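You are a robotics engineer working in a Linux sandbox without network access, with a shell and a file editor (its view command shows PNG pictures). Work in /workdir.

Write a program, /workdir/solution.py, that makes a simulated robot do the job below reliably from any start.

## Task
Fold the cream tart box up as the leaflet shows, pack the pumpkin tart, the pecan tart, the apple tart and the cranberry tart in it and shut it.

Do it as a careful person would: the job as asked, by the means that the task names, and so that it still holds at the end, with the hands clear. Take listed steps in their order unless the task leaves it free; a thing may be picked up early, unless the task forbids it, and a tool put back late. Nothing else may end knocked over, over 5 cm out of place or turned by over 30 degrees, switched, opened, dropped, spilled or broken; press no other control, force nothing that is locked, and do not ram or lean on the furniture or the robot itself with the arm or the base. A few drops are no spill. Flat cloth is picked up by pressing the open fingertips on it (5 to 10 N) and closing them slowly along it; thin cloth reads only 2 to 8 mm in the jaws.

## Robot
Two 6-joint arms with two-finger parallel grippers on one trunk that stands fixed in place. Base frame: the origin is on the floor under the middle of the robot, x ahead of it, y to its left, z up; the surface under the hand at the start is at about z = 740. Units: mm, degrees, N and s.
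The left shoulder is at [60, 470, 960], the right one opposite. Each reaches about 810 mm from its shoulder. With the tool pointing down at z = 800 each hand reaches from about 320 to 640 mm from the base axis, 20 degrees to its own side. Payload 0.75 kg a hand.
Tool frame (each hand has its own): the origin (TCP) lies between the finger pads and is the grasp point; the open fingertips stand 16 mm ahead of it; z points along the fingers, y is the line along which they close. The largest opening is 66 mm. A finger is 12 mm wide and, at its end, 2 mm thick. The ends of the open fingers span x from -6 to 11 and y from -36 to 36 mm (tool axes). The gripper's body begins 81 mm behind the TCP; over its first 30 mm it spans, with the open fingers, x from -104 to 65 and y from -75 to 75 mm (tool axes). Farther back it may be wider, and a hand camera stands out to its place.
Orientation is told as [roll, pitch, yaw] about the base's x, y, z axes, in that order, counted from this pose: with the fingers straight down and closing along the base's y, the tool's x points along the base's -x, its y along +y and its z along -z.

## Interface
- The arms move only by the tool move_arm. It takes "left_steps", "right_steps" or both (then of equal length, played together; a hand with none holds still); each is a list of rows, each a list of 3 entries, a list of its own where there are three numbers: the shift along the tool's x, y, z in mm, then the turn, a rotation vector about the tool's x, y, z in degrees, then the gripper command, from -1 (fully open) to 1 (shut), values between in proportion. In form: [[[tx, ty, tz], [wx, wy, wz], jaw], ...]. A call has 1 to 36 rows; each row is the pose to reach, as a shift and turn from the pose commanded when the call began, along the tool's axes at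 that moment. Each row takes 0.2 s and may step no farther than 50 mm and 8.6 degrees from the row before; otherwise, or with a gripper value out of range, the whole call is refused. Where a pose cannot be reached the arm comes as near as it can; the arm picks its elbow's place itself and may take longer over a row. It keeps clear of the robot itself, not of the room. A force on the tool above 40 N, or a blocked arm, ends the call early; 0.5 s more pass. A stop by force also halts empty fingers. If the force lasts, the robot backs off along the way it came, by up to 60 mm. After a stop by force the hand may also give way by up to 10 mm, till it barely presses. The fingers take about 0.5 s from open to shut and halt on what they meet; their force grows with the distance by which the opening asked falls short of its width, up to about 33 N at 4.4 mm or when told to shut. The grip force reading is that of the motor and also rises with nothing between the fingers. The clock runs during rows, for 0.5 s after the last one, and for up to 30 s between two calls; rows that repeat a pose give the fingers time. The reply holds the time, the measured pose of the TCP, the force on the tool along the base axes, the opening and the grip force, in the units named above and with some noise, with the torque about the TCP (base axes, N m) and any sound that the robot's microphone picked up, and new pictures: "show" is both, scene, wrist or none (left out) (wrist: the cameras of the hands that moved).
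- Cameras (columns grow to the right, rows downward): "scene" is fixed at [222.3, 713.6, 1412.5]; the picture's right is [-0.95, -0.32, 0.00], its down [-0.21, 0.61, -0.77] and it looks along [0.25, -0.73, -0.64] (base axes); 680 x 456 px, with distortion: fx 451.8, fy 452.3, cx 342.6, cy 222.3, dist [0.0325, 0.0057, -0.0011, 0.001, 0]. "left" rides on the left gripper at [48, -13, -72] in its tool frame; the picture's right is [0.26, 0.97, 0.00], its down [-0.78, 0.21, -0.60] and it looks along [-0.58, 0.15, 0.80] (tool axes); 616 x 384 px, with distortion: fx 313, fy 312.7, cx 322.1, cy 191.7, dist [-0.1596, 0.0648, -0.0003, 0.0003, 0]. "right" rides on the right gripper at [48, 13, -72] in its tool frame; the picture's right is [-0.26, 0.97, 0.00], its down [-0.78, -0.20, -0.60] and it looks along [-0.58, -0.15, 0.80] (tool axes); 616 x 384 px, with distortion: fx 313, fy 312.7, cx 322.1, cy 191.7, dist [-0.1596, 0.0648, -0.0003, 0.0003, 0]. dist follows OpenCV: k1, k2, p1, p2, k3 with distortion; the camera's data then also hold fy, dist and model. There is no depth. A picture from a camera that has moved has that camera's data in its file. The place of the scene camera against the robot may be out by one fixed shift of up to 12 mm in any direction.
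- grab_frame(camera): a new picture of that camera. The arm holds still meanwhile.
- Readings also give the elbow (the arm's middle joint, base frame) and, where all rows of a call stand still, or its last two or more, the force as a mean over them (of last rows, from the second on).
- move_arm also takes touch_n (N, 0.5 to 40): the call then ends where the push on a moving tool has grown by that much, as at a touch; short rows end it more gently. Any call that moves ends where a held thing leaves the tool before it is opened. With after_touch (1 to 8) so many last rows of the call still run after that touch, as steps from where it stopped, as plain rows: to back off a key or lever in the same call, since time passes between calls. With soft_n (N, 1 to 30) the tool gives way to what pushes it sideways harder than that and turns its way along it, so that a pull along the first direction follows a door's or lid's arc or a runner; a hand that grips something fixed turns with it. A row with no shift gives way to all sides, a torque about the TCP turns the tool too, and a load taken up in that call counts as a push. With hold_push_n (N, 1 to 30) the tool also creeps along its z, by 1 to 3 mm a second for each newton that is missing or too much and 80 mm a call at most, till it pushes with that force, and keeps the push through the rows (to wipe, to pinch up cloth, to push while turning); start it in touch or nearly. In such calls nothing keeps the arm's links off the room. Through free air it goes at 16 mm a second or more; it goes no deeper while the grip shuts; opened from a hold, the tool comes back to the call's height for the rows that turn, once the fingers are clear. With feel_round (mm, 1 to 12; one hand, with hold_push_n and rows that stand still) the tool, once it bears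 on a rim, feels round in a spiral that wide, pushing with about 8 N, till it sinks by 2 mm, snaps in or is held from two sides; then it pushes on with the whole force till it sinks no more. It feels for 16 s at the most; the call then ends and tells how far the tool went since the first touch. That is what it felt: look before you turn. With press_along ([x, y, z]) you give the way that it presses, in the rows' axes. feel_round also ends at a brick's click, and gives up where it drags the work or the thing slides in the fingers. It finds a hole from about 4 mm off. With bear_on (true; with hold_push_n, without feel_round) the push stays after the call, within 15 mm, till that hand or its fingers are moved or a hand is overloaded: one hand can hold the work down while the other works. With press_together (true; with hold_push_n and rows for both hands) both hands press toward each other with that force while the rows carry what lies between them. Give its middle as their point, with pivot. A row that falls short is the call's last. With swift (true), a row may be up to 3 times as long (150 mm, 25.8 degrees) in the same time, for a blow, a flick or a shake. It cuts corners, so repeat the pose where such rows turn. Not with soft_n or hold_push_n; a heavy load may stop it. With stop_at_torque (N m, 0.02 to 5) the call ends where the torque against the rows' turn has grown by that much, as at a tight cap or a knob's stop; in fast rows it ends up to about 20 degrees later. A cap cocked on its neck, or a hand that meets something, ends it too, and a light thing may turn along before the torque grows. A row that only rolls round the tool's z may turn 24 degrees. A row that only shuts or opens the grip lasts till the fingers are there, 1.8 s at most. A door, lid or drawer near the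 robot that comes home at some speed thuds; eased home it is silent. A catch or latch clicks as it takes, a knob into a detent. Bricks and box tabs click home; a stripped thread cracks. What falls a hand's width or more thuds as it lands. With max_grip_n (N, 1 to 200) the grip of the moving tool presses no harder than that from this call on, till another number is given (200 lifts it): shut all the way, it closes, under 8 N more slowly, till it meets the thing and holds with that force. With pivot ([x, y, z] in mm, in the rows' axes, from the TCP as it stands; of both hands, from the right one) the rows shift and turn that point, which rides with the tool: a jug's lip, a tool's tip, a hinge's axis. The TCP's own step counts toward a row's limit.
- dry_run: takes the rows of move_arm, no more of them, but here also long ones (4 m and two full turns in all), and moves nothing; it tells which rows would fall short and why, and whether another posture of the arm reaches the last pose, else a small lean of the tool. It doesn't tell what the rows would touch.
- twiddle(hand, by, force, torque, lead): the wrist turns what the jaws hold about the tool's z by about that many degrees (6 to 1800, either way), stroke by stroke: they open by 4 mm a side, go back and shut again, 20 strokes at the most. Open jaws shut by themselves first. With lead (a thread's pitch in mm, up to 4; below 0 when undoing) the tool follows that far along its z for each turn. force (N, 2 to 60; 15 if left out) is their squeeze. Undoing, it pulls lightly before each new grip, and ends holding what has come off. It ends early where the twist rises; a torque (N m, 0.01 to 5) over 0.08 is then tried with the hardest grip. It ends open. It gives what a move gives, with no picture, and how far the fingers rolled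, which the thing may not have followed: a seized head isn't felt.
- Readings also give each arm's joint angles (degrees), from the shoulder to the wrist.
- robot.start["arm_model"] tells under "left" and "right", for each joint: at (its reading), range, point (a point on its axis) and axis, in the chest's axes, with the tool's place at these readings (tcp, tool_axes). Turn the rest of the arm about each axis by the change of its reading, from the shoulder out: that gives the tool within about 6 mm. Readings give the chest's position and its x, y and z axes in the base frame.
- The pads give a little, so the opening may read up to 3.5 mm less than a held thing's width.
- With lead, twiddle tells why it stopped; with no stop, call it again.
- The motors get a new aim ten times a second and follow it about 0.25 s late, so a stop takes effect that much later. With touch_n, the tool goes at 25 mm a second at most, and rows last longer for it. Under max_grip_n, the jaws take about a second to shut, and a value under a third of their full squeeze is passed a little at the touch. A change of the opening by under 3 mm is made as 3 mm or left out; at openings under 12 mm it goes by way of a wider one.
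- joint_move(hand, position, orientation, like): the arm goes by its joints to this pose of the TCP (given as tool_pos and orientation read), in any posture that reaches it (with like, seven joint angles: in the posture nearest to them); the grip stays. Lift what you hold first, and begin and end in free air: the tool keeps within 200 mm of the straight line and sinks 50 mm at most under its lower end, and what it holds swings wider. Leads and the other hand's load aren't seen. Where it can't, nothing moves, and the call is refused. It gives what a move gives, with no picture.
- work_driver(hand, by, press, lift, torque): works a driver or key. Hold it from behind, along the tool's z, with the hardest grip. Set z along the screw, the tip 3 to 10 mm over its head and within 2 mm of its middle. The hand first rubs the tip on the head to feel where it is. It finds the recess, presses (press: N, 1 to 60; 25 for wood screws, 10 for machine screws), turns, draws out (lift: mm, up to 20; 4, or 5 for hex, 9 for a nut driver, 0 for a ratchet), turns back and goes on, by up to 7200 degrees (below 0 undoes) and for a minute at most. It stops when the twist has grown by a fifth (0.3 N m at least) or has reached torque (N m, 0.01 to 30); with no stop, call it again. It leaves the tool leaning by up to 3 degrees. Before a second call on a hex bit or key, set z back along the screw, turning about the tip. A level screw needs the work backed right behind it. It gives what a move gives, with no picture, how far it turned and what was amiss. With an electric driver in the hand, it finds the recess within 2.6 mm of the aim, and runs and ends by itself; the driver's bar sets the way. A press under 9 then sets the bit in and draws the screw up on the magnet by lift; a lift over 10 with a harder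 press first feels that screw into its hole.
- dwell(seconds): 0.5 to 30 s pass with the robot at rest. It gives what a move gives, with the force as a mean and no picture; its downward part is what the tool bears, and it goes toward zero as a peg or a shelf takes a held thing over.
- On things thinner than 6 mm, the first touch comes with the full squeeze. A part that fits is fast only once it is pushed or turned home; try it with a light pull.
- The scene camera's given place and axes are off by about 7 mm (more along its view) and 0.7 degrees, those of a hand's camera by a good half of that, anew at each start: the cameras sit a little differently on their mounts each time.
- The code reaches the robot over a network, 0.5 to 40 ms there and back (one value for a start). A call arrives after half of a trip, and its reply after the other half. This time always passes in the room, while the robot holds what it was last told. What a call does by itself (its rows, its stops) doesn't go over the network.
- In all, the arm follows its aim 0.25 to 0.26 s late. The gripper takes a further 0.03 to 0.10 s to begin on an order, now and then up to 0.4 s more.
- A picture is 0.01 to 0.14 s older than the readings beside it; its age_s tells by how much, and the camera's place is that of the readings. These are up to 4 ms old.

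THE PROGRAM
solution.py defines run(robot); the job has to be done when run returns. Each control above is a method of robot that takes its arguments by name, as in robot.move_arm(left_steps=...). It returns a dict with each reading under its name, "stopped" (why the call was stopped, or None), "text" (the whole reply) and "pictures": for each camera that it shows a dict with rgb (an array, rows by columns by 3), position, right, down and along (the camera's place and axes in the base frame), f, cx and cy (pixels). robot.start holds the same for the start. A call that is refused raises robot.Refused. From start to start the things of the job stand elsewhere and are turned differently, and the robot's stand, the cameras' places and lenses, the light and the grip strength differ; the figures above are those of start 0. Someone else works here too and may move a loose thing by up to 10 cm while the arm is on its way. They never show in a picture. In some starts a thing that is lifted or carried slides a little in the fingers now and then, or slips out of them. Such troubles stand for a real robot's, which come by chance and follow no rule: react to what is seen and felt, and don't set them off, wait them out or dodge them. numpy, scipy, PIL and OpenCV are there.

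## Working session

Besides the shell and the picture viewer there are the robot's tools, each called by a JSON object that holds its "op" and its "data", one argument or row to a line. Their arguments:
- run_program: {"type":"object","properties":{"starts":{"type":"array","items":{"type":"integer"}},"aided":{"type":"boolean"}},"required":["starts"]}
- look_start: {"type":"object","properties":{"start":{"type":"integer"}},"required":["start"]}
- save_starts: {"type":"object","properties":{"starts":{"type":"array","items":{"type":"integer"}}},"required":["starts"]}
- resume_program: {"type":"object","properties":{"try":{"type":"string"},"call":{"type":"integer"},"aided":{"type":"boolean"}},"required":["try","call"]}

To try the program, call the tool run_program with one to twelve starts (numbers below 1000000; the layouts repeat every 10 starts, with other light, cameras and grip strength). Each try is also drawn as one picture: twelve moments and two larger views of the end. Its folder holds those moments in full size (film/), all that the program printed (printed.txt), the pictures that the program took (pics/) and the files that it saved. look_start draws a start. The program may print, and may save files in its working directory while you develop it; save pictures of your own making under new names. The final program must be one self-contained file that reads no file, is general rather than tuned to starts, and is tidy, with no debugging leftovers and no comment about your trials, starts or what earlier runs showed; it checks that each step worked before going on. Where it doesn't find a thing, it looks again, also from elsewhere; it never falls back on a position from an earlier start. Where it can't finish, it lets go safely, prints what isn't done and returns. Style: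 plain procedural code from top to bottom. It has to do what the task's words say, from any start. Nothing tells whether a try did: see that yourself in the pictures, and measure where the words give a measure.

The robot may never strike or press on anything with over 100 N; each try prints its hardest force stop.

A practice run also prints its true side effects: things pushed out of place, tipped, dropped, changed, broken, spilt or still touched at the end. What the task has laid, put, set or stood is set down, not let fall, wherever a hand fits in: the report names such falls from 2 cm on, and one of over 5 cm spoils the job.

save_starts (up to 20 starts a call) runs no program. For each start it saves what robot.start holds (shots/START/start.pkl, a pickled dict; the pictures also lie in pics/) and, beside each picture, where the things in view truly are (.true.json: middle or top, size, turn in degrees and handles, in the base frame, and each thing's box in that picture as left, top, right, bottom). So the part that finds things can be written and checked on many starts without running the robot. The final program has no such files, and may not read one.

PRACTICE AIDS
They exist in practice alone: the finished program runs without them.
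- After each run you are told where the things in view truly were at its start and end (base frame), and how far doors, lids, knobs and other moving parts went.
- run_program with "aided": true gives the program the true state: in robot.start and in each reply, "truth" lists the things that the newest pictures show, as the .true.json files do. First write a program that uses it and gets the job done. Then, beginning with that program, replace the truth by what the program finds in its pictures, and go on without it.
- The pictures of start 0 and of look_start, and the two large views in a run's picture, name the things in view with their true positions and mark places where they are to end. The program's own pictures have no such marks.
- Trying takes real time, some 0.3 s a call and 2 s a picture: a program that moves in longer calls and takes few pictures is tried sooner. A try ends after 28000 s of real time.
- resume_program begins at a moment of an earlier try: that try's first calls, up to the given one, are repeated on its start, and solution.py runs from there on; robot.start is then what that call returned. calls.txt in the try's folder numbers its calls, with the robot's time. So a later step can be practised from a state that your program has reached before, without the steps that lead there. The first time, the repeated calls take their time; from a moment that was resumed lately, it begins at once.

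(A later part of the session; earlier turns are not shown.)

View /workdir/runs/097_start1006/film.png

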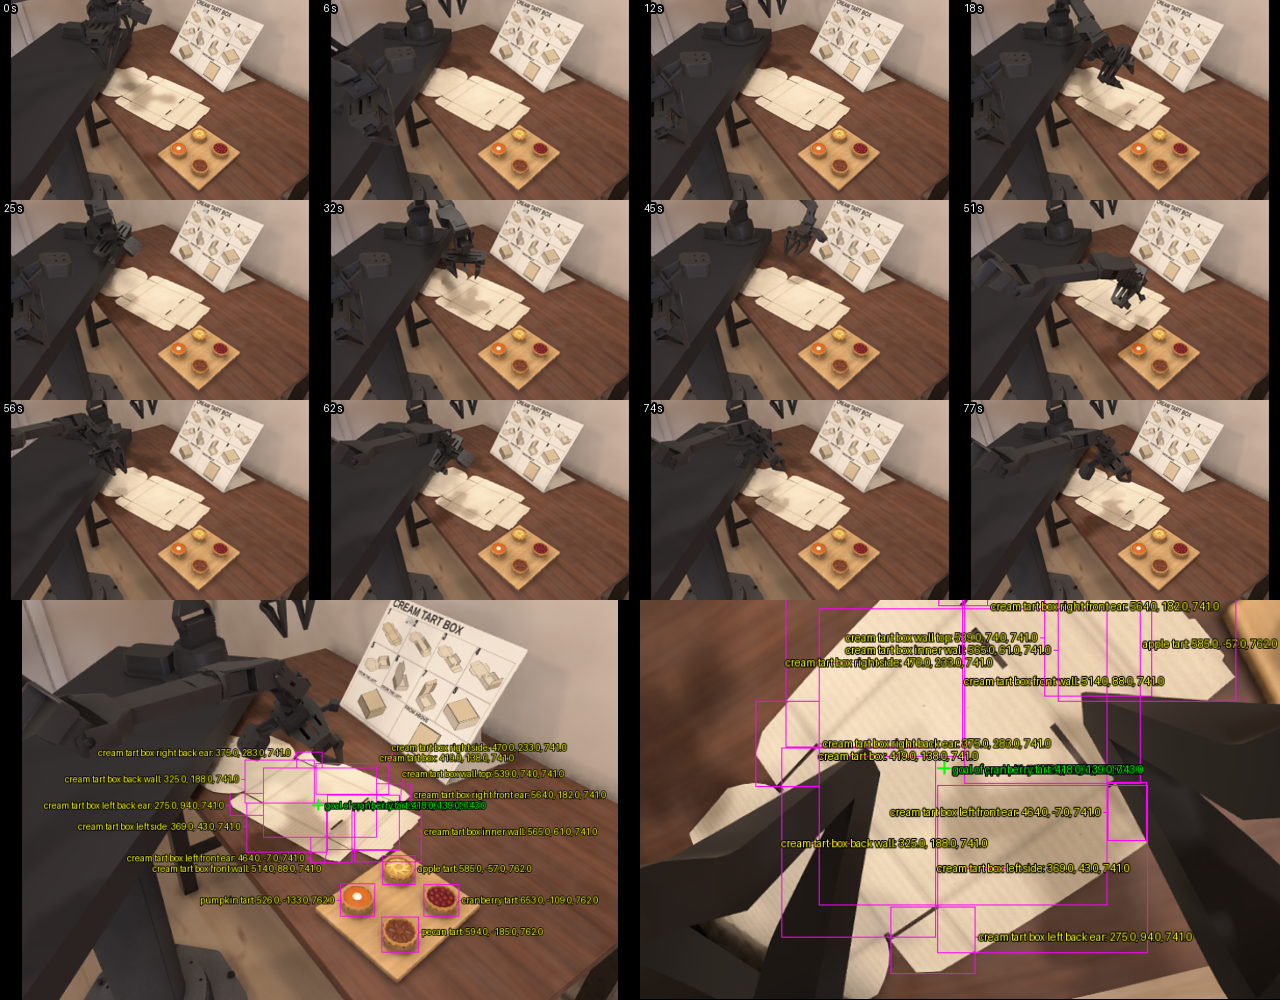

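```bash
cd /workdir; ls runs | tail -15; ls runs/097_start1006 runs/097_start1006/pics | head -80; tail -15 runs/097_start1006/calls.txt | cut -c1-220; wc -l src/*.py
```

```text
096_start107
096_start108
096_start109
097_start1000
097_start1001
097_start1002
097_start1003
097_start1004
097_start1005
097_start1006
097_start1007
097_start1008
097_start1009
097_start1016
097_start1018
runs/097_start1006:
calls.txt
film
film.png
pics
printed.txt
solution.py

runs/097_start1006/pics:
000_left.json
000_left.png
000_right.json
000_right.png
000_scene.json
000_scene.png
004_left.json
004_left.png
008_left.json
008_left.png
011_right.json
011_right.png
015_right.json
015_right.png
016_scene.json
016_scene.png
020_left.json
020_left.png
023_left.json
023_left.png
027_left.json
027_left.png
030_left.json
030_left.png
034_left.json
034_left.png
037_left.json
037_left.png
041_left.json
041_left.png
044_left.json
044_left.png
048_left.json
048_left.png
053_right.json
053_right.png
057_right.json
057_right.png
060_right.json
060_right.png
064_right.json
064_right.png
067_right.json
067_right.png
071_right.json
071_right.png
074_right.json
074_right.png
078_right.json
078_right.png
081_right.json
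081_right.png
55 64.3 s joint_move
56 65.3 s dwell
57 65.3 s grab_frame
58 67.6 s joint_move
59 68.7 s dwell
60 68.7 s grab_frame
61 70.5 s joint_move
62 71.5 s dwell
63 71.6 s grab_frame
64 73.7 s joint_move
65 74.7 s dwell
66 74.7 s grab_frame
67 76.1 s joint_move
68 77.2 s dwell
69 77.2 s grab_frame
   408 src/a_arm.py
    74 src/b_box.py
   264 src/c_see.py
   404 src/d_find.py
   245 src/e_plan.py
   371 src/f_steps.py
   238 src/g_pack.py
   123 src/h_shut.py
   125 src/i_place.py
   145 src/j_steps.py
    34 src/z_run.py
  2431 total
```

```bash
cd /workdir; cat src/c_see.py
```

```text
# ---------------------------------------------------------------- pictures

FINGER_OUTLINES = {
    'left': ([(0, 110), (222, 92), (224, 135), (96, 384), (0, 384)], [(414, 180), (434, 148), (616, 262), (616, 384), (450, 384)]),
    'right': ([(0, 272), (222, 147), (243, 176), (200, 384), (0, 384)], [(420, 95), (616, 113), (616, 384), (545, 384), (420, 135)])}


def make_view(camera, picture):
    """A picture with what is needed to compare it with the model. The jaws are open in all of them."""
    U, _, V = np.linalg.svd(np.column_stack([picture['right'], picture['down'], picture['along']]))
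    view = SimpleNamespace(camera=camera, lens=picture, rgb=picture['rgb'].astype(np.float32), slip=np.zeros(6),
                           place=np.array(picture['position'], float), axes=U @ V)
    view.tone = cv2.GaussianBlur(view.rgb[..., 1], (0, 0), 0.7)
    fingers = np.zeros(view.tone.shape, np.uint8)
    for outline in FINGER_OUTLINES.get(camera, ()):
        cv2.fillPoly(fingers, [np.array(outline)], 1)
    view.free = cv2.dilate(fingers, np.ones((17, 17))) == 0
    slope = np.dstack(np.gradient(cv2.GaussianBlur(np.log(view.tone + 10), (0, 0), 2))[::-1]) * view.free[..., None]
    view.slope = slope / np.maximum(np.linalg.norm(slope, axis=2, keepdims=True), 0.06)
    balls = [arm_balls(hand, joints(hand), opening(hand)) for hand in HANDS if hand != camera]
    view.balls = [np.concatenate(part) for part in zip(*balls)]
    if camera in HANDS:
        view.read = read_joints(camera)
        p, R = forward(camera, view.read)
        view.place, view.axes = (view.place - p) @ R, R.T @ view.axes
    return view


def photo(camera):
    return make_view(camera, job.robot.grab_frame(camera=camera)['pictures'][camera])


# One vector holds all that is fitted: the box's place, its hinges, and for each arm the joints'
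# zero errors, the shoulder's shift and the camera's shift and turn on its mount.
HINGES = list(PANELS)[1:]
POSE, ANGLES = slice(0, 3), slice(3, 3 + len(HINGES))
FIXES = {hand: slice(ANGLES.stop + 15 * k, ANGLES.stop + 15 * (k + 1)) for k, hand in enumerate(HANDS)}


def state():
    pose = np.zeros(3) if job.pose is None else job.pose
    return np.r_[pose, [job.angles[name] for name in HINGES],
                 np.concatenate([np.r_[arm[hand].offset, arm[hand].shift, arm[hand].mount] for hand in HANDS])]


def adopt(x):
    job.pose, job.angles = x[POSE].copy(), dict(zip(HINGES, x[ANGLES]))


def camera_pose(view, x):
    place, axes, fix = view.place, view.axes, view.slip
    if view.camera in HANDS:
        offset, base, mount = np.split(x[FIXES[view.camera]], [6, 9])
        p, R = forward(view.camera, view.read + offset)
        place, axes, fix = p + base + R @ place, R @ axes, fix + mount
    return place + axes @ fix[:3], axes @ spin(fix[3:])


def project(view, camera, points):
    """Pixels of these points; those behind or far beside the camera fall outside the picture."""
    local, lens = (points - camera[0]) @ camera[1], view.lens
    x, y = np.moveaxis(local[..., :2] / np.maximum(local[..., 2:], 1e-3), -1, 0)
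    k1, k2, p1, p2, _ = lens['dist']
    r2 = np.minimum(x * x + y * y, 3)
    radial = 1 + k1 * r2 + k2 * r2 * r2
    return np.stack([lens['f'] * (x * radial + 2 * p1 * x * y + p2 * r2) + lens['cx'],
                     lens['fy'] * (y * radial + 2 * p2 * x * y + p1 * r2) + lens['cy']], -1)


def pick_pixels(image, pixels):
    """The image's values at these pixels, zero outside it."""
    flat = np.clip(pixels, -9, 9999).astype(np.float32).reshape(-1, 2)
    padded = np.concatenate([flat, np.zeros((1024 - len(flat) % 1024, 2), np.float32)]).reshape(-1, 1024, 2)
    values = cv2.remap(image.astype(np.float32, copy=False), padded, None, cv2.INTER_LINEAR)
    return values.reshape(-1, *image.shape[2:])[:len(flat)].reshape(pixels.shape[:-1] + image.shape[2:])


def in_sight(view, camera, points, blocks=()):
    """Whether the points are in the picture and not behind fingers, an arm or one of the blocks."""
    pixels, rays = project(view, camera, points), points - camera[0]
    height, width = view.free.shape
    seen = (pick_pixels(view.free, pixels) > 0.99) & (np.abs(pixels - [width / 2, height / 2]) < [width / 2 - 4, height / 2 - 4]).all(-1)
    middles, radii = view.balls[0] - camera[0], view.balls[1]
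    length2, along = (rays ** 2).sum(-1, keepdims=True), rays @ middles.T
    t = np.clip(along / length2, 0, 1)
    seen &= ((middles ** 2).sum(-1) - 2 * t * along + t * t * length2 > (radii + 6) ** 2).all(-1)
    for R, middle, half in [PLATFORM, *blocks]:
        start, rate = (camera[0] - middle) @ R, rays @ R + 1e-9
        near, far = (-half * np.sign(rate) - start) / rate, (half * np.sign(rate) - start) / rate
        seen &= np.maximum(near.max(-1), 0) > np.minimum(far.min(-1), 1)
    return seen


# ---------------------------------------------------------------- fitting the box's edges

def lay_edges():
    """Points along the cut edges and the creases of the flat blank."""
    rows = []

    def along(k, a, b, crease):
        length = np.linalg.norm(b - a)
        count = int((length - 4) / 4)
        for t in (np.arange(count) + 0.5) / max(count, 1):
            rows.append((k, crease, *(a + (b - a) * (2 + t * (length - 4)) / length), *((b - a) / length)))

    for k, (name, panel) in enumerate(PANELS.items()):
        children = [p for p in PANELS.values() if p.parent == name]
        for a, b in zip(panel.outline, np.roll(panel.outline, -1, 0)):
            def on_hinge(p):
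                return abs((a - p.hinge) @ p.outward) < 0.1 and abs((b - p.hinge) @ p.outward) < 0.1
            if not any(on_hinge(child) for child in children):
                along(k, a, b, on_hinge(panel))
    for x in (-45.5, 45.5):
        slot = np.array([(x - 18.5, -76.3, 0), (x - 18.5, -71.9, 0), (x + 18.5, -71.9, 0), (x + 18.5, -76.3, 0)])
        for a, b in zip(slot, np.roll(slot, -1, 0)):
            along(0, a, b, False)
    rows = np.array(rows)
    rows = rows[(rows[:, 3] > -186) | (np.abs(np.abs(rows[:, 2]) - 44) > 20)]
    return SimpleNamespace(panel=rows[:, 0].astype(int), crease=rows[:, 1] > 0, point=rows[:, 2:5], along=rows[:, 5:])


def lineage(name):
    return [name] + lineage(PANELS[name].parent) if name != 'floor' else []


EDGES = lay_edges()
PARENTS = np.array([list(PANELS).index(panel.parent or 'floor') for panel in PANELS.values()])
CARRIES = np.array([[hinge in lineage(name) for hinge in HINGES] for name in PANELS])


def table_depth(points):
    return points @ job.edge[0] - job.edge[1]


def outline_in(view, x, without=()):
    """The edges that this view should show, each with its pixel and the way from the card across it."""
    camera, (Q, origin) = camera_pose(view, x), frame(x[POSE])
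    R, t = (np.array(part) for part in zip(*folded(dict(zip(HINGES, x[ANGLES]))).values()))
    R, t, k = Q @ R, origin + t @ Q.T, EDGES.panel
    points, along = t[k] + np.einsum('nij,nj->ni', R[k], EDGES.point), np.einsum('nij,nj->ni', R[k], EDGES.along)
    normal, sight = R[k, :, 2], unit(camera[0] - points)
    out, facing = np.cross(along, normal), (normal * sight).sum(1)
    across = unit(np.cross(along, sight)) * np.sign(facing)[:, None]
    fine = np.abs(facing) > 0.15
    fine &= ~EDGES.crease | (facing * (R[PARENTS[k], :, 2] * sight).sum(1) < -0.03)
    fine &= ~CARRIES[k][:, [HINGES.index(name) for name in without]].any(1)
    points = points + CARD * np.where(EDGES.crease[:, None], across, normal * np.sign(facing)[:, None])
    fine &= in_sight(view, camera, points, job.packed)
    k, points, across, out, sight = k[fine], points[fine], across[fine], out[fine], sight[fine]
    hidden, backed = np.zeros((2, len(k)), bool)
    for j, panel in enumerate(PANELS.values()):
        eye, rays = (camera[0] - t[j]) @ R[j], (points + 2 * across - camera[0]) @ R[j]
        reach = -eye[2] / (rays[:, 2] + 1e-9)
        hit = eye + rays * reach[:, None]
        inward = unit(np.cross(Z, np.roll(panel.outline, -1, 0) - panel.outline))
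        depth = (hit @ inward.T - (panel.outline * inward).sum(1)).min(1)
        gap = (1 - reach) * np.linalg.norm(rays, axis=1)
        hidden |= (depth > -1.5) & (gap > 1) & (reach > 0) & (k != j)
        backed |= (depth > 0) & (gap <= 1) & (k != j)
    pixels = project(view, camera, points)
    crisp = ~backed | (~EDGES.crease[fine] & ((out * sight).sum(1) > 0.3))
    ground = points - sight * ((points[:, 2] - TABLE) / np.maximum(sight[:, 2], 0.05))[:, None]
    crisp &= (table_depth(ground) > 0) & (distance(ground, job.fixed) > 0)
    edges = dict(panel=k, points=points, pixels=pixels, crisp=crisp, way=unit(project(view, camera, points + 0.1 * across) - pixels))
    tangent = unit(project(view, camera, points + 0.1 * along[fine]) - pixels)
    edges['way'] = unit(edges['way'] - tangent * (edges['way'] * tangent).sum(1, keepdims=True))
    return SimpleNamespace(camera=camera, R=R, t=t, **{name: value[~hidden] for name, value in edges.items()})


def seek_edges(view, edges, radius):
    """How far across each edge the picture steps from light to dark, and how clearly (0 to 1)."""
    s = np.arange(-radius - 1, radius + 1.01, 0.25)
    pixels = edges.pixels[:, None] + edges.way[:, None] * s[:, None]
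    side = edges.way[:, None, ::-1] * [1.5, -1.5]
    tone = sum(pick_pixels(view.tone, pixels + k * side) for k in (-1, 0, 1))
    step = (tone[:, :-8] - tone[:, 8:]) / (tone.max(1, keepdims=True) + 30)
    step = np.where(edges.crisp[:, None], step, 2 * np.abs(step)) * (pick_pixels(view.free, pixels)[:, 4:-4] > 0.99)
    peak = np.zeros_like(step)
    peak[:, 1:-1] = step[:, 1:-1] * (step[:, 1:-1] >= step[:, :-2]) * (step[:, 1:-1] > step[:, 2:])
    best = (np.minimum(peak, 0.2 + 0.3 * peak) * (1 - 0.5 * (s[4:-4] / radius) ** 2)).argmax(1)
    return s[4:-4][best], np.clip((peak[np.arange(len(best)), best] - 0.05) / 0.12, 0, 1)


def pixel_rates(view, x, edges):
    """How the edges' pixels move with each entry of the state and with the view's own slip."""
    P, (place, axes) = edges.points, edges.camera

    def about(axis, point):
        return np.radians(np.cross(axis, P - point))

    moves = np.zeros((len(P), 3, len(x) + 6))
    moves[:, :, :2] = np.eye(3)[:, :2]
    moves[:, :, 2] = about(Z, frame(x[POSE])[1])
    for j, name in enumerate(HINGES):
        R, t, panel = edges.R[j + 1], edges.t[j + 1], PANELS[name]
        moves[:, :, ANGLES.start + j] = about(R @ panel.axis, t + R @ panel.hinge) * CARRIES[edges.panel, j, None]
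    moves[:, :, -6:-3] = -axes
    moves[:, :, -3:] = np.stack([-about(axis, place) for axis in axes.T], -1)
    if view.camera in HANDS:
        first, shoulder = FIXES[view.camera].start, SHOULDER[view.camera]
        joint_axes, elbow, wrist, _ = chain(view.camera, view.read + x[first:first + 6])
        for j, (axis, point) in enumerate(zip(joint_axes, (shoulder, shoulder, elbow, wrist, wrist, wrist))):
            moves[:, :, first + j] = -about(axis, point + x[first + 6:first + 9])
        moves[:, :, first + 6:first + 9] = -np.eye(3)
        moves[:, :, first + 9:first + 15] = moves[:, :, -6:]
    return np.stack([project(view, edges.camera, P + 0.1 * e) - edges.pixels for e in np.eye(3)], -1) * 10 @ moves


SLIP = np.array([0.5, 0.5, 0.5, 0.12, 0.12, 0.12])


def refine(views, x, prior, spread, radii, without=(), slip=SLIP):
    """Pull the model's edges onto those of the pictures; gives the state and how unsure each entry is."""
    n, x = len(x), x.copy()
    weight = 1 / np.maximum(np.r_[spread, np.tile(slip, len(views))], 1e-4) ** 2
    for radius in radii:
        found = []
        for i, view in enumerate(views):
            edges = outline_in(view, x, without)
            offset, clear = seek_edges(view, edges, radius)
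            rates = np.einsum('ni,nij->nj', edges.way, pixel_rates(view, x, edges))
            found.append((np.r_[:n, n + 6 * i:n + 6 * i + 6], rates, offset, clear * np.where(edges.crisp, 1, 0.5)))
        away, change = np.r_[x - prior, np.concatenate([view.slip for view in views])], np.zeros(len(weight))
        for scale in (radius, radius / 2, radius / 4, radius / 4):
            H, g = np.diag(weight), -weight * away
            for columns, rates, offset, clear in found:
                w = clear / (1 + ((offset - rates @ change[columns]) / scale) ** 2) ** 2 / 2
                H[np.ix_(columns, columns)] += (rates.T * w) @ rates
                g[columns] += (rates.T * w) @ offset
            change = np.linalg.solve(H, g)
        x += change[:n]
        for view, step in zip(views, change[n:].reshape(-1, 6)):
            view.slip = view.slip + step
    return x, np.sqrt(np.diag(np.linalg.inv(H))[:n])


def agreement(view, x, without=(), radius=2):
    """For each panel: how many edge points the picture bears out, and how many it should show."""
    edges = outline_in(view, x, without)
    weight = np.where(edges.crisp, 1, 0.4)
    clear = seek_edges(view, edges, radius)[1]
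    return np.array([np.bincount(edges.panel, w, len(PANELS)) for w in (clear * weight, weight)])


def merit(views, x, without=(), radius=2):
    return sum(agreement(view, x, without, radius).sum(1) @ [1, -0.4] for view in views)


def slide_outline(views, x, columns, spans, steps, without=()):
    """Try a grid of changes of three entries of the state; gives the few that suit the pictures best, with their scores."""
    grid = np.array(list(itertools.product(*[np.arange(-a, a + 1e-6, b) for a, b in zip(spans, steps)])))
    score, best = np.zeros(len(grid)), []
    for view in views:
        edges = outline_in(view, x, without)
        used = np.flatnonzero(edges.crisp)[::2]
        if len(used):
            shifts = np.einsum('nij,gj->gni', pixel_rates(view, x, edges)[used][:, :, columns], grid)
            score += (np.maximum(-(pick_pixels(view.slope, edges.pixels[used] + shifts) * edges.way[used]).sum(-1), 0) ** 3).sum(1)
    for _ in range(3):
        best.append((score.max(), grid[score.argmax()]))
        score[(np.abs(grid - best[-1][1]) <= 2.5 * np.array(steps)).all(1)] = -1
    return best
```

```bash
cd /workdir; cat src/d_find.py
```

```text
# ---------------------------------------------------------------- finding things on the table

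CELL = 6.0
GRID = np.stack(np.meshgrid(np.arange(0, 1000, CELL), np.arange(-700, 800, CELL), indexing='ij'), -1)
BOARD_TOP = 12.0
WOOD = np.array([108, 76, 58.0])


def at_height(points, height):
    return np.concatenate([points, np.full(points.shape[:-1] + (1,), TABLE + height)], -1)


def commonest(seen, colour, reaches):
    for reach in reaches:
        near = (np.abs(seen - colour)[:, 1] < reach) & (np.ptp(seen - colour, axis=1) < reach / 2)
        colour = np.median(seen[near], 0) if near.sum() > 20 else colour
    return colour


def colours(view):
    """The picture's colours as logarithms over the colour that the table has in it, which is near that in the camera's other pictures."""
    if not hasattr(view, 'colours'):
        camera, points = camera_pose(view, state()), at_height(GRID[45:125:2, 40:200:2].reshape(-1, 2), 0)
        logs, woods = np.log(cv2.GaussianBlur(view.rgb, (0, 0), 0.8) + 5), job.woods.setdefault(view.camera, [])
        seen = pick_pixels(logs, project(view, camera, points))[in_sight(view, camera, points)]
        woods.append(commonest(seen, np.log(WOOD), (0.5, 0.35, 0.25, 0.25)))
        table = commonest(seen, np.median(woods, 0), (0.2, 0.2)) if len(woods) > 4 else woods[-1]
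        view.colours = c = (logs - table).astype(np.float32)
        c[..., 0] = np.where(view.rgb[..., 0] > 248, np.maximum(c[..., 0], c[..., 1] - 0.1), c[..., 0])     # overexposed red
    return view.colours


def not_robot(c):
    return (c[..., 0] > -0.3) | (c[..., 2] - c[..., 0] < 0.3)


def like_card(c):
    return np.clip((c[..., 2] - 0.55) / 0.2, -1, 1) * not_robot(c)


def like_board(c):
    tests = (c[..., 1] - 0.35, 2 * (c[..., 1] - c[..., 2] - 0.03), 2 * (c[..., 0] - c[..., 1] + 0.22))
    return np.clip(np.min(tests, 0) / 0.08, -1, 1) * not_robot(c)


def like_table(c):
    wood = (np.abs(c[..., 1] + 0.1) < 0.5) & (np.abs(c[..., 0] - c[..., 1]) < 0.09) & (np.abs(c[..., 2] - c[..., 1]) < 0.12)
    return np.where(wood, 1.0, -1.0) * not_robot(c)


def plan_view(views, likeness, height, behind=()):
    """What the views show at this height above the table: for each cell, from -1 (unlike) to 1 (like)."""
    points, total, count = at_height(GRID, height), 0, 0
    for view in views:
        camera = camera_pose(view, state())
        value = pick_pixels(likeness(colours(view)), project(view, camera, points)) * in_sight(view, camera, points, behind)
        total, count = total + value, count + np.abs(value)
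    return (total / (count + 0.5)).astype(np.float32)


def search(views, likeness, points, weights, yaws, near=None, keep_off=(), count=3):
    """Places (x, y, yaw) where weighted points of a thing suit the views best, with their scores."""
    level = np.round(points[:, 2] / 20).astype(int)
    layers = {k: plan_view(views, likeness, points[level == k, 2].mean()) for k in set(level)}
    scores = np.zeros((len(yaws),) + GRID.shape[:2], np.float32)
    for score, yaw in zip(scores, yaws):
        cells = np.round((points @ turn(Z, yaw).T)[:, :2] / CELL).astype(int)
        for k, layer in layers.items():
            corner = np.minimum(cells[level == k].min(0), 0)
            kernel = np.zeros(np.maximum(cells[level == k].max(0), 0) - corner + 1, np.float32)
            np.add.at(kernel, tuple((cells[level == k] - corner).T), weights[level == k] / np.abs(weights).sum())
            score += cv2.filter2D(layer, -1, kernel, anchor=(int(-corner[1]), int(-corner[0])), borderType=cv2.BORDER_CONSTANT)
    if near is not None:
        scores[:, np.linalg.norm(GRID - near[:2], axis=-1) > 180] = -1
    scores[:, distance(at_height(GRID, 0), keep_off) < 0] = -1
    found = []
    for _ in range(count):
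        k, i, j = np.unravel_index(scores.argmax(), scores.shape)
        found.append((np.r_[GRID[i, j], yaws[k]], scores[k, i, j]))
        scores[max(k - 3, 0):k + 4, max(i - 4, 0):i + 5, max(j - 4, 0):j + 5] = -1
    return found


def lattice(xs, ys, zs=(0,)):
    return np.stack(np.meshgrid(xs, ys, zs), -1).reshape(-1, 3).astype(float)


def card_points(angles, spacing):
    """Points all over the card, in the box's frame."""
    flat, points = lattice(np.arange(-126, 127, spacing), np.arange(-183, 328, spacing)), []
    for (R, t), panel in zip(folded(angles).values(), PANELS.values()):
        inward = np.cross(Z, np.roll(panel.outline, -1, 0) - panel.outline)
        points.append(t + flat[(flat @ inward.T >= (panel.outline * inward).sum(1)).all(1)] @ R.T)
    return np.vstack(points)


def search_box(views, yaws, near=None):
    card, ground = card_points(job.angles, 9), lattice(np.arange(-210, 211, 6), np.arange(-260, 400, 6))
    away = (np.linalg.norm(ground[:, None, :2] - card[:, :2], axis=-1) - 0.4 * card[:, 2]).min(1)
    ring = ground[(away > 10) & (away < 28)]
    weights = np.r_[np.full(len(card), 1 / len(card)), np.full(len(ring), -1 / len(ring))]
    return search(views, like_card, np.vstack([card, ring]), weights, yaws, near)


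def search_leaflet(views):
    """The leaflet is a sheet that leans back from the middle of its lower edge."""
    def sheet(xs, ups):
        return lattice(xs, ups) @ turn(X, 63).T

    paper = sheet(np.arange(-200, 201, 10), (8, 45, 90, 135, 180, 225))
    around = np.vstack([lattice(np.arange(-230, 231, 10), (-10, -18)), sheet((-245, -235, -225, 225, 235, 245), np.arange(0, 140, 15))])
    weights = np.r_[np.full(len(paper), 1 / len(paper)), np.full(len(around), -1 / len(around))]
    blank = [(R, middle, half + [0, 0, 5]) for R, middle, half in box_blocks()]
    return search(views, like_card, np.vstack([paper, around]), weights, np.arange(-150, 1, 5), keep_off=blank)[0]


def search_board(views, near=None):
    points = lattice(np.arange(-105, 106, 5), np.arange(-120, 121, 5), (BOARD_TOP,))
    outside = (np.abs(points[:, :2]) - [85, 100]).max(1)
    weights = 1.0 * ((outside < -2) & (outside > -18)) - 0.8 * (outside > 4)
    return search(views, like_board, points, weights, np.arange(-90, 90, 3), near)[0]


def search_table_edge(views, covered):
    """The table's near edge as the direction across it and its distance from the base."""
    wood = plan_view(views, like_table, 0, covered)
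    near = np.linalg.norm(GRID - [300, 50], axis=-1) < 480
    best = (-np.inf, None, None)
    for angle in np.arange(-70, 71):
        inward = turn(Z, angle)[:, 0]
        bins = np.clip(GRID[near] @ inward[:2] / CELL, 0, 199).astype(int)
        score = np.correlate(np.bincount(bins, wood[near], 200), np.r_[-np.ones(8), np.ones(8)], 'valid')[15:70]
        best = max(best, (score.max(), inward, (score.argmax() + 23) * CELL), key=lambda found: found[0])
    return best[1:]


# ---------------------------------------------------------------- looking

VIEW_AXES = np.array([turn(turn(Z, heading)[:, 0], lean) @ turn(Z, roll) @ DOWN for roll in range(0, 360, 30)
                      for lean in (0, 15, 30) for heading in range(0, 360 if lean else 1, 45)])


def viewpoints(hand, target, distances):
    """Joint angles, in free air, from which the hand's camera has the target in the open part of its picture."""
    view = job.first_views[hand]
    offsets = [view.place + d * unit(view.axes @ [0, -0.2, 1]) for d in distances]
    p = np.concatenate([target - VIEW_AXES @ offset for offset in offsets])
    q, room = inverse(hand, p, np.tile(VIEW_AXES, (len(offsets), 1, 1)))
    q = q[0][(room[0] > 12) & (p[:, 2] > TABLE + 100)]
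    return q[air(hand, q, other=False) > 45]


def imagine(hand, q):
    """The view that the hand would have at these joint angles, with the other arm parked."""
    view = SimpleNamespace(**vars(job.first_views[hand]))
    view.read, view.slip = q - arm[hand].offset, np.zeros(6)
    view.balls = arm_balls(OTHER[hand], parked(OTHER[hand]), OPEN)
    return view


def information(view, x):
    edges = outline_in(view, x)
    rates = np.einsum('ni,nij->nj', edges.way, pixel_rates(view, x, edges))
    H = (rates.T * np.where(edges.crisp, 0.3, 0.03)) @ rates
    return H[:-6, :-6] - H[:-6, -6:] @ np.linalg.solve(H[-6:, -6:] + np.diag(1 / SLIP ** 2), H[-6:, :-6])


def telling_views(hands, targets, distances, spread, count):
    """One viewpoint after another, each the one that adds most to what the earlier ones tell."""
    x, choices, random = state(), [], np.random.default_rng(job.looks)
    job.looks += 1
    for hand in hands:
        qs = np.vstack([viewpoints(hand, target, distances) for target in targets])
        choices += [(hand, q, information(imagine(hand, q), x) * np.outer(spread, spread)) for q in random.permutation(qs)[:count]]
    known = np.eye(len(x))
    while choices:
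        gains = [np.linalg.slogdet(known + H)[1] - np.abs(q - joints(hand)).max() / 150 for hand, q, H in choices]
        hand, q, H = choices.pop(int(np.argmax(gains)))
        try:
            view = photo_from(hand, q)
        except (Trouble, job.robot.Refused):
            continue
        known += H
        yield view


def park(hand):
    if np.abs(joints(hand) - parked(hand)).max() > 8:
        travel(hand, parked(hand))


def photo_from(hand, q):
    park(OTHER[hand])
    travel(hand, q)
    return still_photo(hand)


def still_photo(hand):
    grip(hand, OPEN) if arm[hand].width < OPEN else None
    wait(0.5)
    return photo(hand)


def on_table(point):
    Q, t = frame(job.pose)
    return t + Q @ point


def share(views, x, without=()):
    """Number of edge points that the views bear out, and their share of those expected."""
    found, expected = sum(agreement(view, x, without).sum(1) for view in views)
    return found, found / (expected + 1)


def line_up(view, x, spans):
    """Turn and shift the camera of one view until it agrees with the flat blank; says whether it does."""
    view.slip, tries = np.zeros(6), []
    for _, guess in slide_outline([view], x, [-3, -2, -1], spans, (0.7, 0.7, 2)):
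        view.slip = np.r_[0, 0, 0, guess]
        refine([view], x, x, 0 * x, (12, 8, 5, 3), slip=[12, 12, 12, 5, 5, 5])
        tries.append((merit([view], x), view.slip))
        view.slip = np.zeros(6)
    view.slip = max(tries, key=lambda t: t[0])[1]
    found, part = share([view], x)
    return found > 40 and part > 0.6


def calibrate(blank_spread=(25, 25, 4)):
    """Fit both arms' errors and the blank's place to pictures of the flat blank."""
    prior, spread = state(), np.zeros(len(state()))
    spread[POSE] = blank_spread
    for hand in HANDS:
        prior[FIXES[hand]], spread[FIXES[hand]] = 0, [1, 0.5, 0.5, 2, 2, 3, 7, 2, 2, 3, 3, 4, 0.3, 0.3, 0.3]
    x, views = state(), []
    for hand in HANDS:
        wanted, misses = np.zeros(len(x)), 0
        wanted[FIXES[hand]] = spread[FIXES[hand]]
        for view in telling_views([hand], [on_table([0, y, 0]) for y in (-30, 80)], (240, 320), wanted, 120):
            if line_up(view, x, (9, 9, 8)):
                views.append(view)
                x, _ = refine(views, x, prior, spread, (4, 4))
                adopt(x)
            else:
                misses += 1
            if misses > 3 or sum(v.camera == hand for v in views) == 9:
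                break
        if sum(v.camera == hand for v in views) < 9:
            return None
    x, _ = refine(views, x, prior, spread, (3, 3))
    if min(share([view], x)[1] for view in views) < 0.5 or max(np.abs(view.slip / SLIP).max() for view in views) > 6:
        return None
    adopt(x)
    for hand in HANDS:
        arm[hand].offset, arm[hand].shift, arm[hand].mount = np.split(x[FIXES[hand]], [6, 9])
        arm[hand].q = joints(hand)
        arm[hand].p, arm[hand].R = measured(hand)
    return views


def overview():
    views = []
    for hand in HANDS:
        for y in (-30, 260):
            qs = viewpoints(hand, np.array([460, -MIRROR[hand] * y, TABLE]), (430,))
            qs = qs[forward(hand, qs)[0][:, 0] < 400]
            views.append(photo_from(hand, qs[np.abs(qs - parked(hand)).sum(1).argmin()]))
    park(hand)
    return views + [photo('scene')]


def leaflet_blocks(pose):
    Q, t = frame(pose)
    return [block(Q @ turn(X, 63), t, (-215, 0, -10), (215, 300, 4)), block(Q, t, (-215, 0, 0), (215, 195, 20))]


def board_block(pose):
    return block(*frame(pose), (-87, -102, 0), (87, 102, 36))


def survey(views):
    """Find the blank, the leaflet, the board and the table's edge, and calibrate the arms."""
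    for _ in range(4):
        views = views + overview()
        job.pose = search_box(views, np.arange(-180, 180, 4))[0][0]
        job.room = [PLATFORM] + leaflet_blocks(search_leaflet(views)[0])
        close = calibrate()
        if close:
            break
        views = []
    else:
        raise Trouble('the flat blank was not found')
    views = close + views
    leaflet, job.board = leaflet_blocks(search_leaflet(views)[0]), search_board(views)[0]
    job.fixed = [PLATFORM] + leaflet
    job.room = job.fixed + [board_block(job.board)]
    job.edge = search_table_edge(views, [(R, middle, half + 5) for R, middle, half in job.room[1:] + box_blocks()])


def box_spread(ranges, moved):
    spread = np.zeros(len(state()))
    spread[POSE] = moved, moved, moved / 2
    spread[ANGLES] = [np.ptp(ranges[name]) / 3 if name in ranges else 2.5 * (job.angles[name] != 0 and name not in job.locked)
                      for name in HINGES]
    return spread


def settle_box(views, start, ranges):
    """The best fit of the box's place near this state, by the panels whose hinges are known, with its merit."""
    fits = []
    for view in views:
        view.slip = np.zeros(6)
    view = max(views, key=lambda v: outline_in(v, start, ranges).crisp.sum())
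    for _, guess in [(0, np.zeros(3))] + slide_outline([view], start, [0, 1, 2], (20, 20, 9), (2, 2, 1.5), ranges):
        x = np.r_[start[POSE] + guess, start[3:]]
        x, _ = refine(views, x, x, box_spread({}, 15), (6, 4, 3), ranges)
        fits.append((merit(views, x, ranges), x))
    return max(fits, key=lambda fit: fit[0])


def place_box(views, prior, ranges, wide):
    """Fit the box's place; if wide and it is not about where it was, seek it by its colour and by its edges."""
    fits = [settle_box(views, prior, ranges)]
    if wide and share(views, fits[0][1], ranges)[1] < 0.6:
        slid = []
        for start in prior[POSE] + lattice(np.arange(-90, 91, 45), np.arange(-90, 91, 45), np.arange(-36, 37, 18)):
            score, guess = slide_outline(views, np.r_[start, prior[3:]], [0, 1, 2], (22.5, 22.5, 9), (4.5, 4.5, 3), ranges)[0]
            slid.append((start + guess, score))
        for pose, _ in search_box(views, prior[2] + np.arange(-44, 45, 4), prior) + sorted(slid, key=lambda s: -s[1])[:4]:
            fits.append(settle_box(views, np.r_[pose, prior[3:]], ranges))
    return max(fits, key=lambda fit: fit[0])[1]


def fit_box(views, ranges, wide=False):
    """The state that suits the views, with the hinges named in ranges sought between their limits."""
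    prior, spread = state(), box_spread(ranges, 15)
    beam, todo = [place_box(views, prior, ranges, wide)], [name for name in HINGES if name in ranges]
    prior[POSE] = beam[0][POSE]
    for view in views:
        view.slip = np.zeros(6)
    while todo:
        name, tries = todo.pop(0), []
        count, within = (4, np.inf) if name == 'front wall' else (2, 8)      # the front wall shows few edges of its own
        k, values = ANGLES.start + HINGES.index(name), np.arange(ranges[name][0], ranges[name][1] + 1, 3.0)
        if name == 'wall top':
            continue
        for x in beam:
            trial = np.tile(x, (len(values), 1))
            trial[:, k] = values
            if name == 'inner wall':
                trial[:, k - 1] = np.clip(values * 0.5 + 0.5 * (prior[k - 1] - prior[k]), -10, 90)
                trial[:, k] -= trial[:, k - 1]
            score = np.array([merit(views, t, todo, 3) for t in trial])
            for _ in range(count):
                i = score.argmax()
                t, _ = refine(views, trial[i], prior, spread, (4, 3), todo)
                tries.append((merit(views, t, todo) - ((t[k] - prior[k]) / spread[k]) ** 2 / 2, t))
                score[max(i - 2, 0):i + 3] = -np.inf
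        tries.sort(key=lambda found: -found[0])
        beam = [t for m, t in tries[:count] if m == tries[0][0] or (m > tries[0][0] - within and np.abs(t - tries[0][1]).max() > 4)]
    return refine(views, beam[0], prior, spread, (3, 2))


def look(ranges=None, wide=False):
    """Look at the box from as many sides as it takes to know its place and the hinges named in ranges."""
    ranges, views = ranges or {}, []
    moving = [name for name in HINGES if set(lineage(name)) & set(ranges)] or ['floor']
    places = folded(job.angles)
    middle = np.mean([places[name][1] + places[name][0] @ PANELS[name].outline.mean(0) for name in moving], 0)
    targets = [on_table(middle * t) for t in (0.3, 0.8)]
    for view in telling_views(HANDS, targets, (330,) if wide else (250, 310), box_spread(ranges, 5), 30):
        views.append(view)
        if len(views) < 2:
            continue
        x, unsure = fit_box(views, ranges, wide)
        found, expected = sum(agreement(v, x) for v in views)
        shown = (found >= 0.45 * expected - 2).all() and unsure[ANGLES].max() < 10 and np.abs(x - state())[ANGLES].max() < 25
        part = found.sum() / (expected.sum() + 1)
        if found.sum() > 80 and part > (0.65 if len(views) < 5 else 0.52) and (shown or len(views) > 3) and unsure[:2].max() < 1:
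            adopt(x)
            return views
        wide = wide or part < 0.5
        if len(views) == 5:
            break
    raise Trouble('the box is not where or as it should be')


def glance(hand, earlier=()):
    """Check from where the hand hovers that the box is still there, and correct its place a little.

    Edges in deep shade may not show, so a doubt that a proper look has just settled is not raised again.
    """
    views, prior = [*earlier, still_photo(hand)], state()
    x, _ = refine(views, prior, prior, box_spread({}, 2), (7, 4, 3))
    found, expected = agreement(views[-1], x).sum(1)
    if found < 0.4 * expected - 8 or np.abs(x - prior)[POSE].max() > 8:
        if np.abs(job.doubted - job.pose).max() < 4:
            return list(earlier)
        job.doubted = job.pose
        raise Trouble('the box is not where it was')
    if share(views, x)[0] > 25:
        job.pose = x[POSE]
    return views
```

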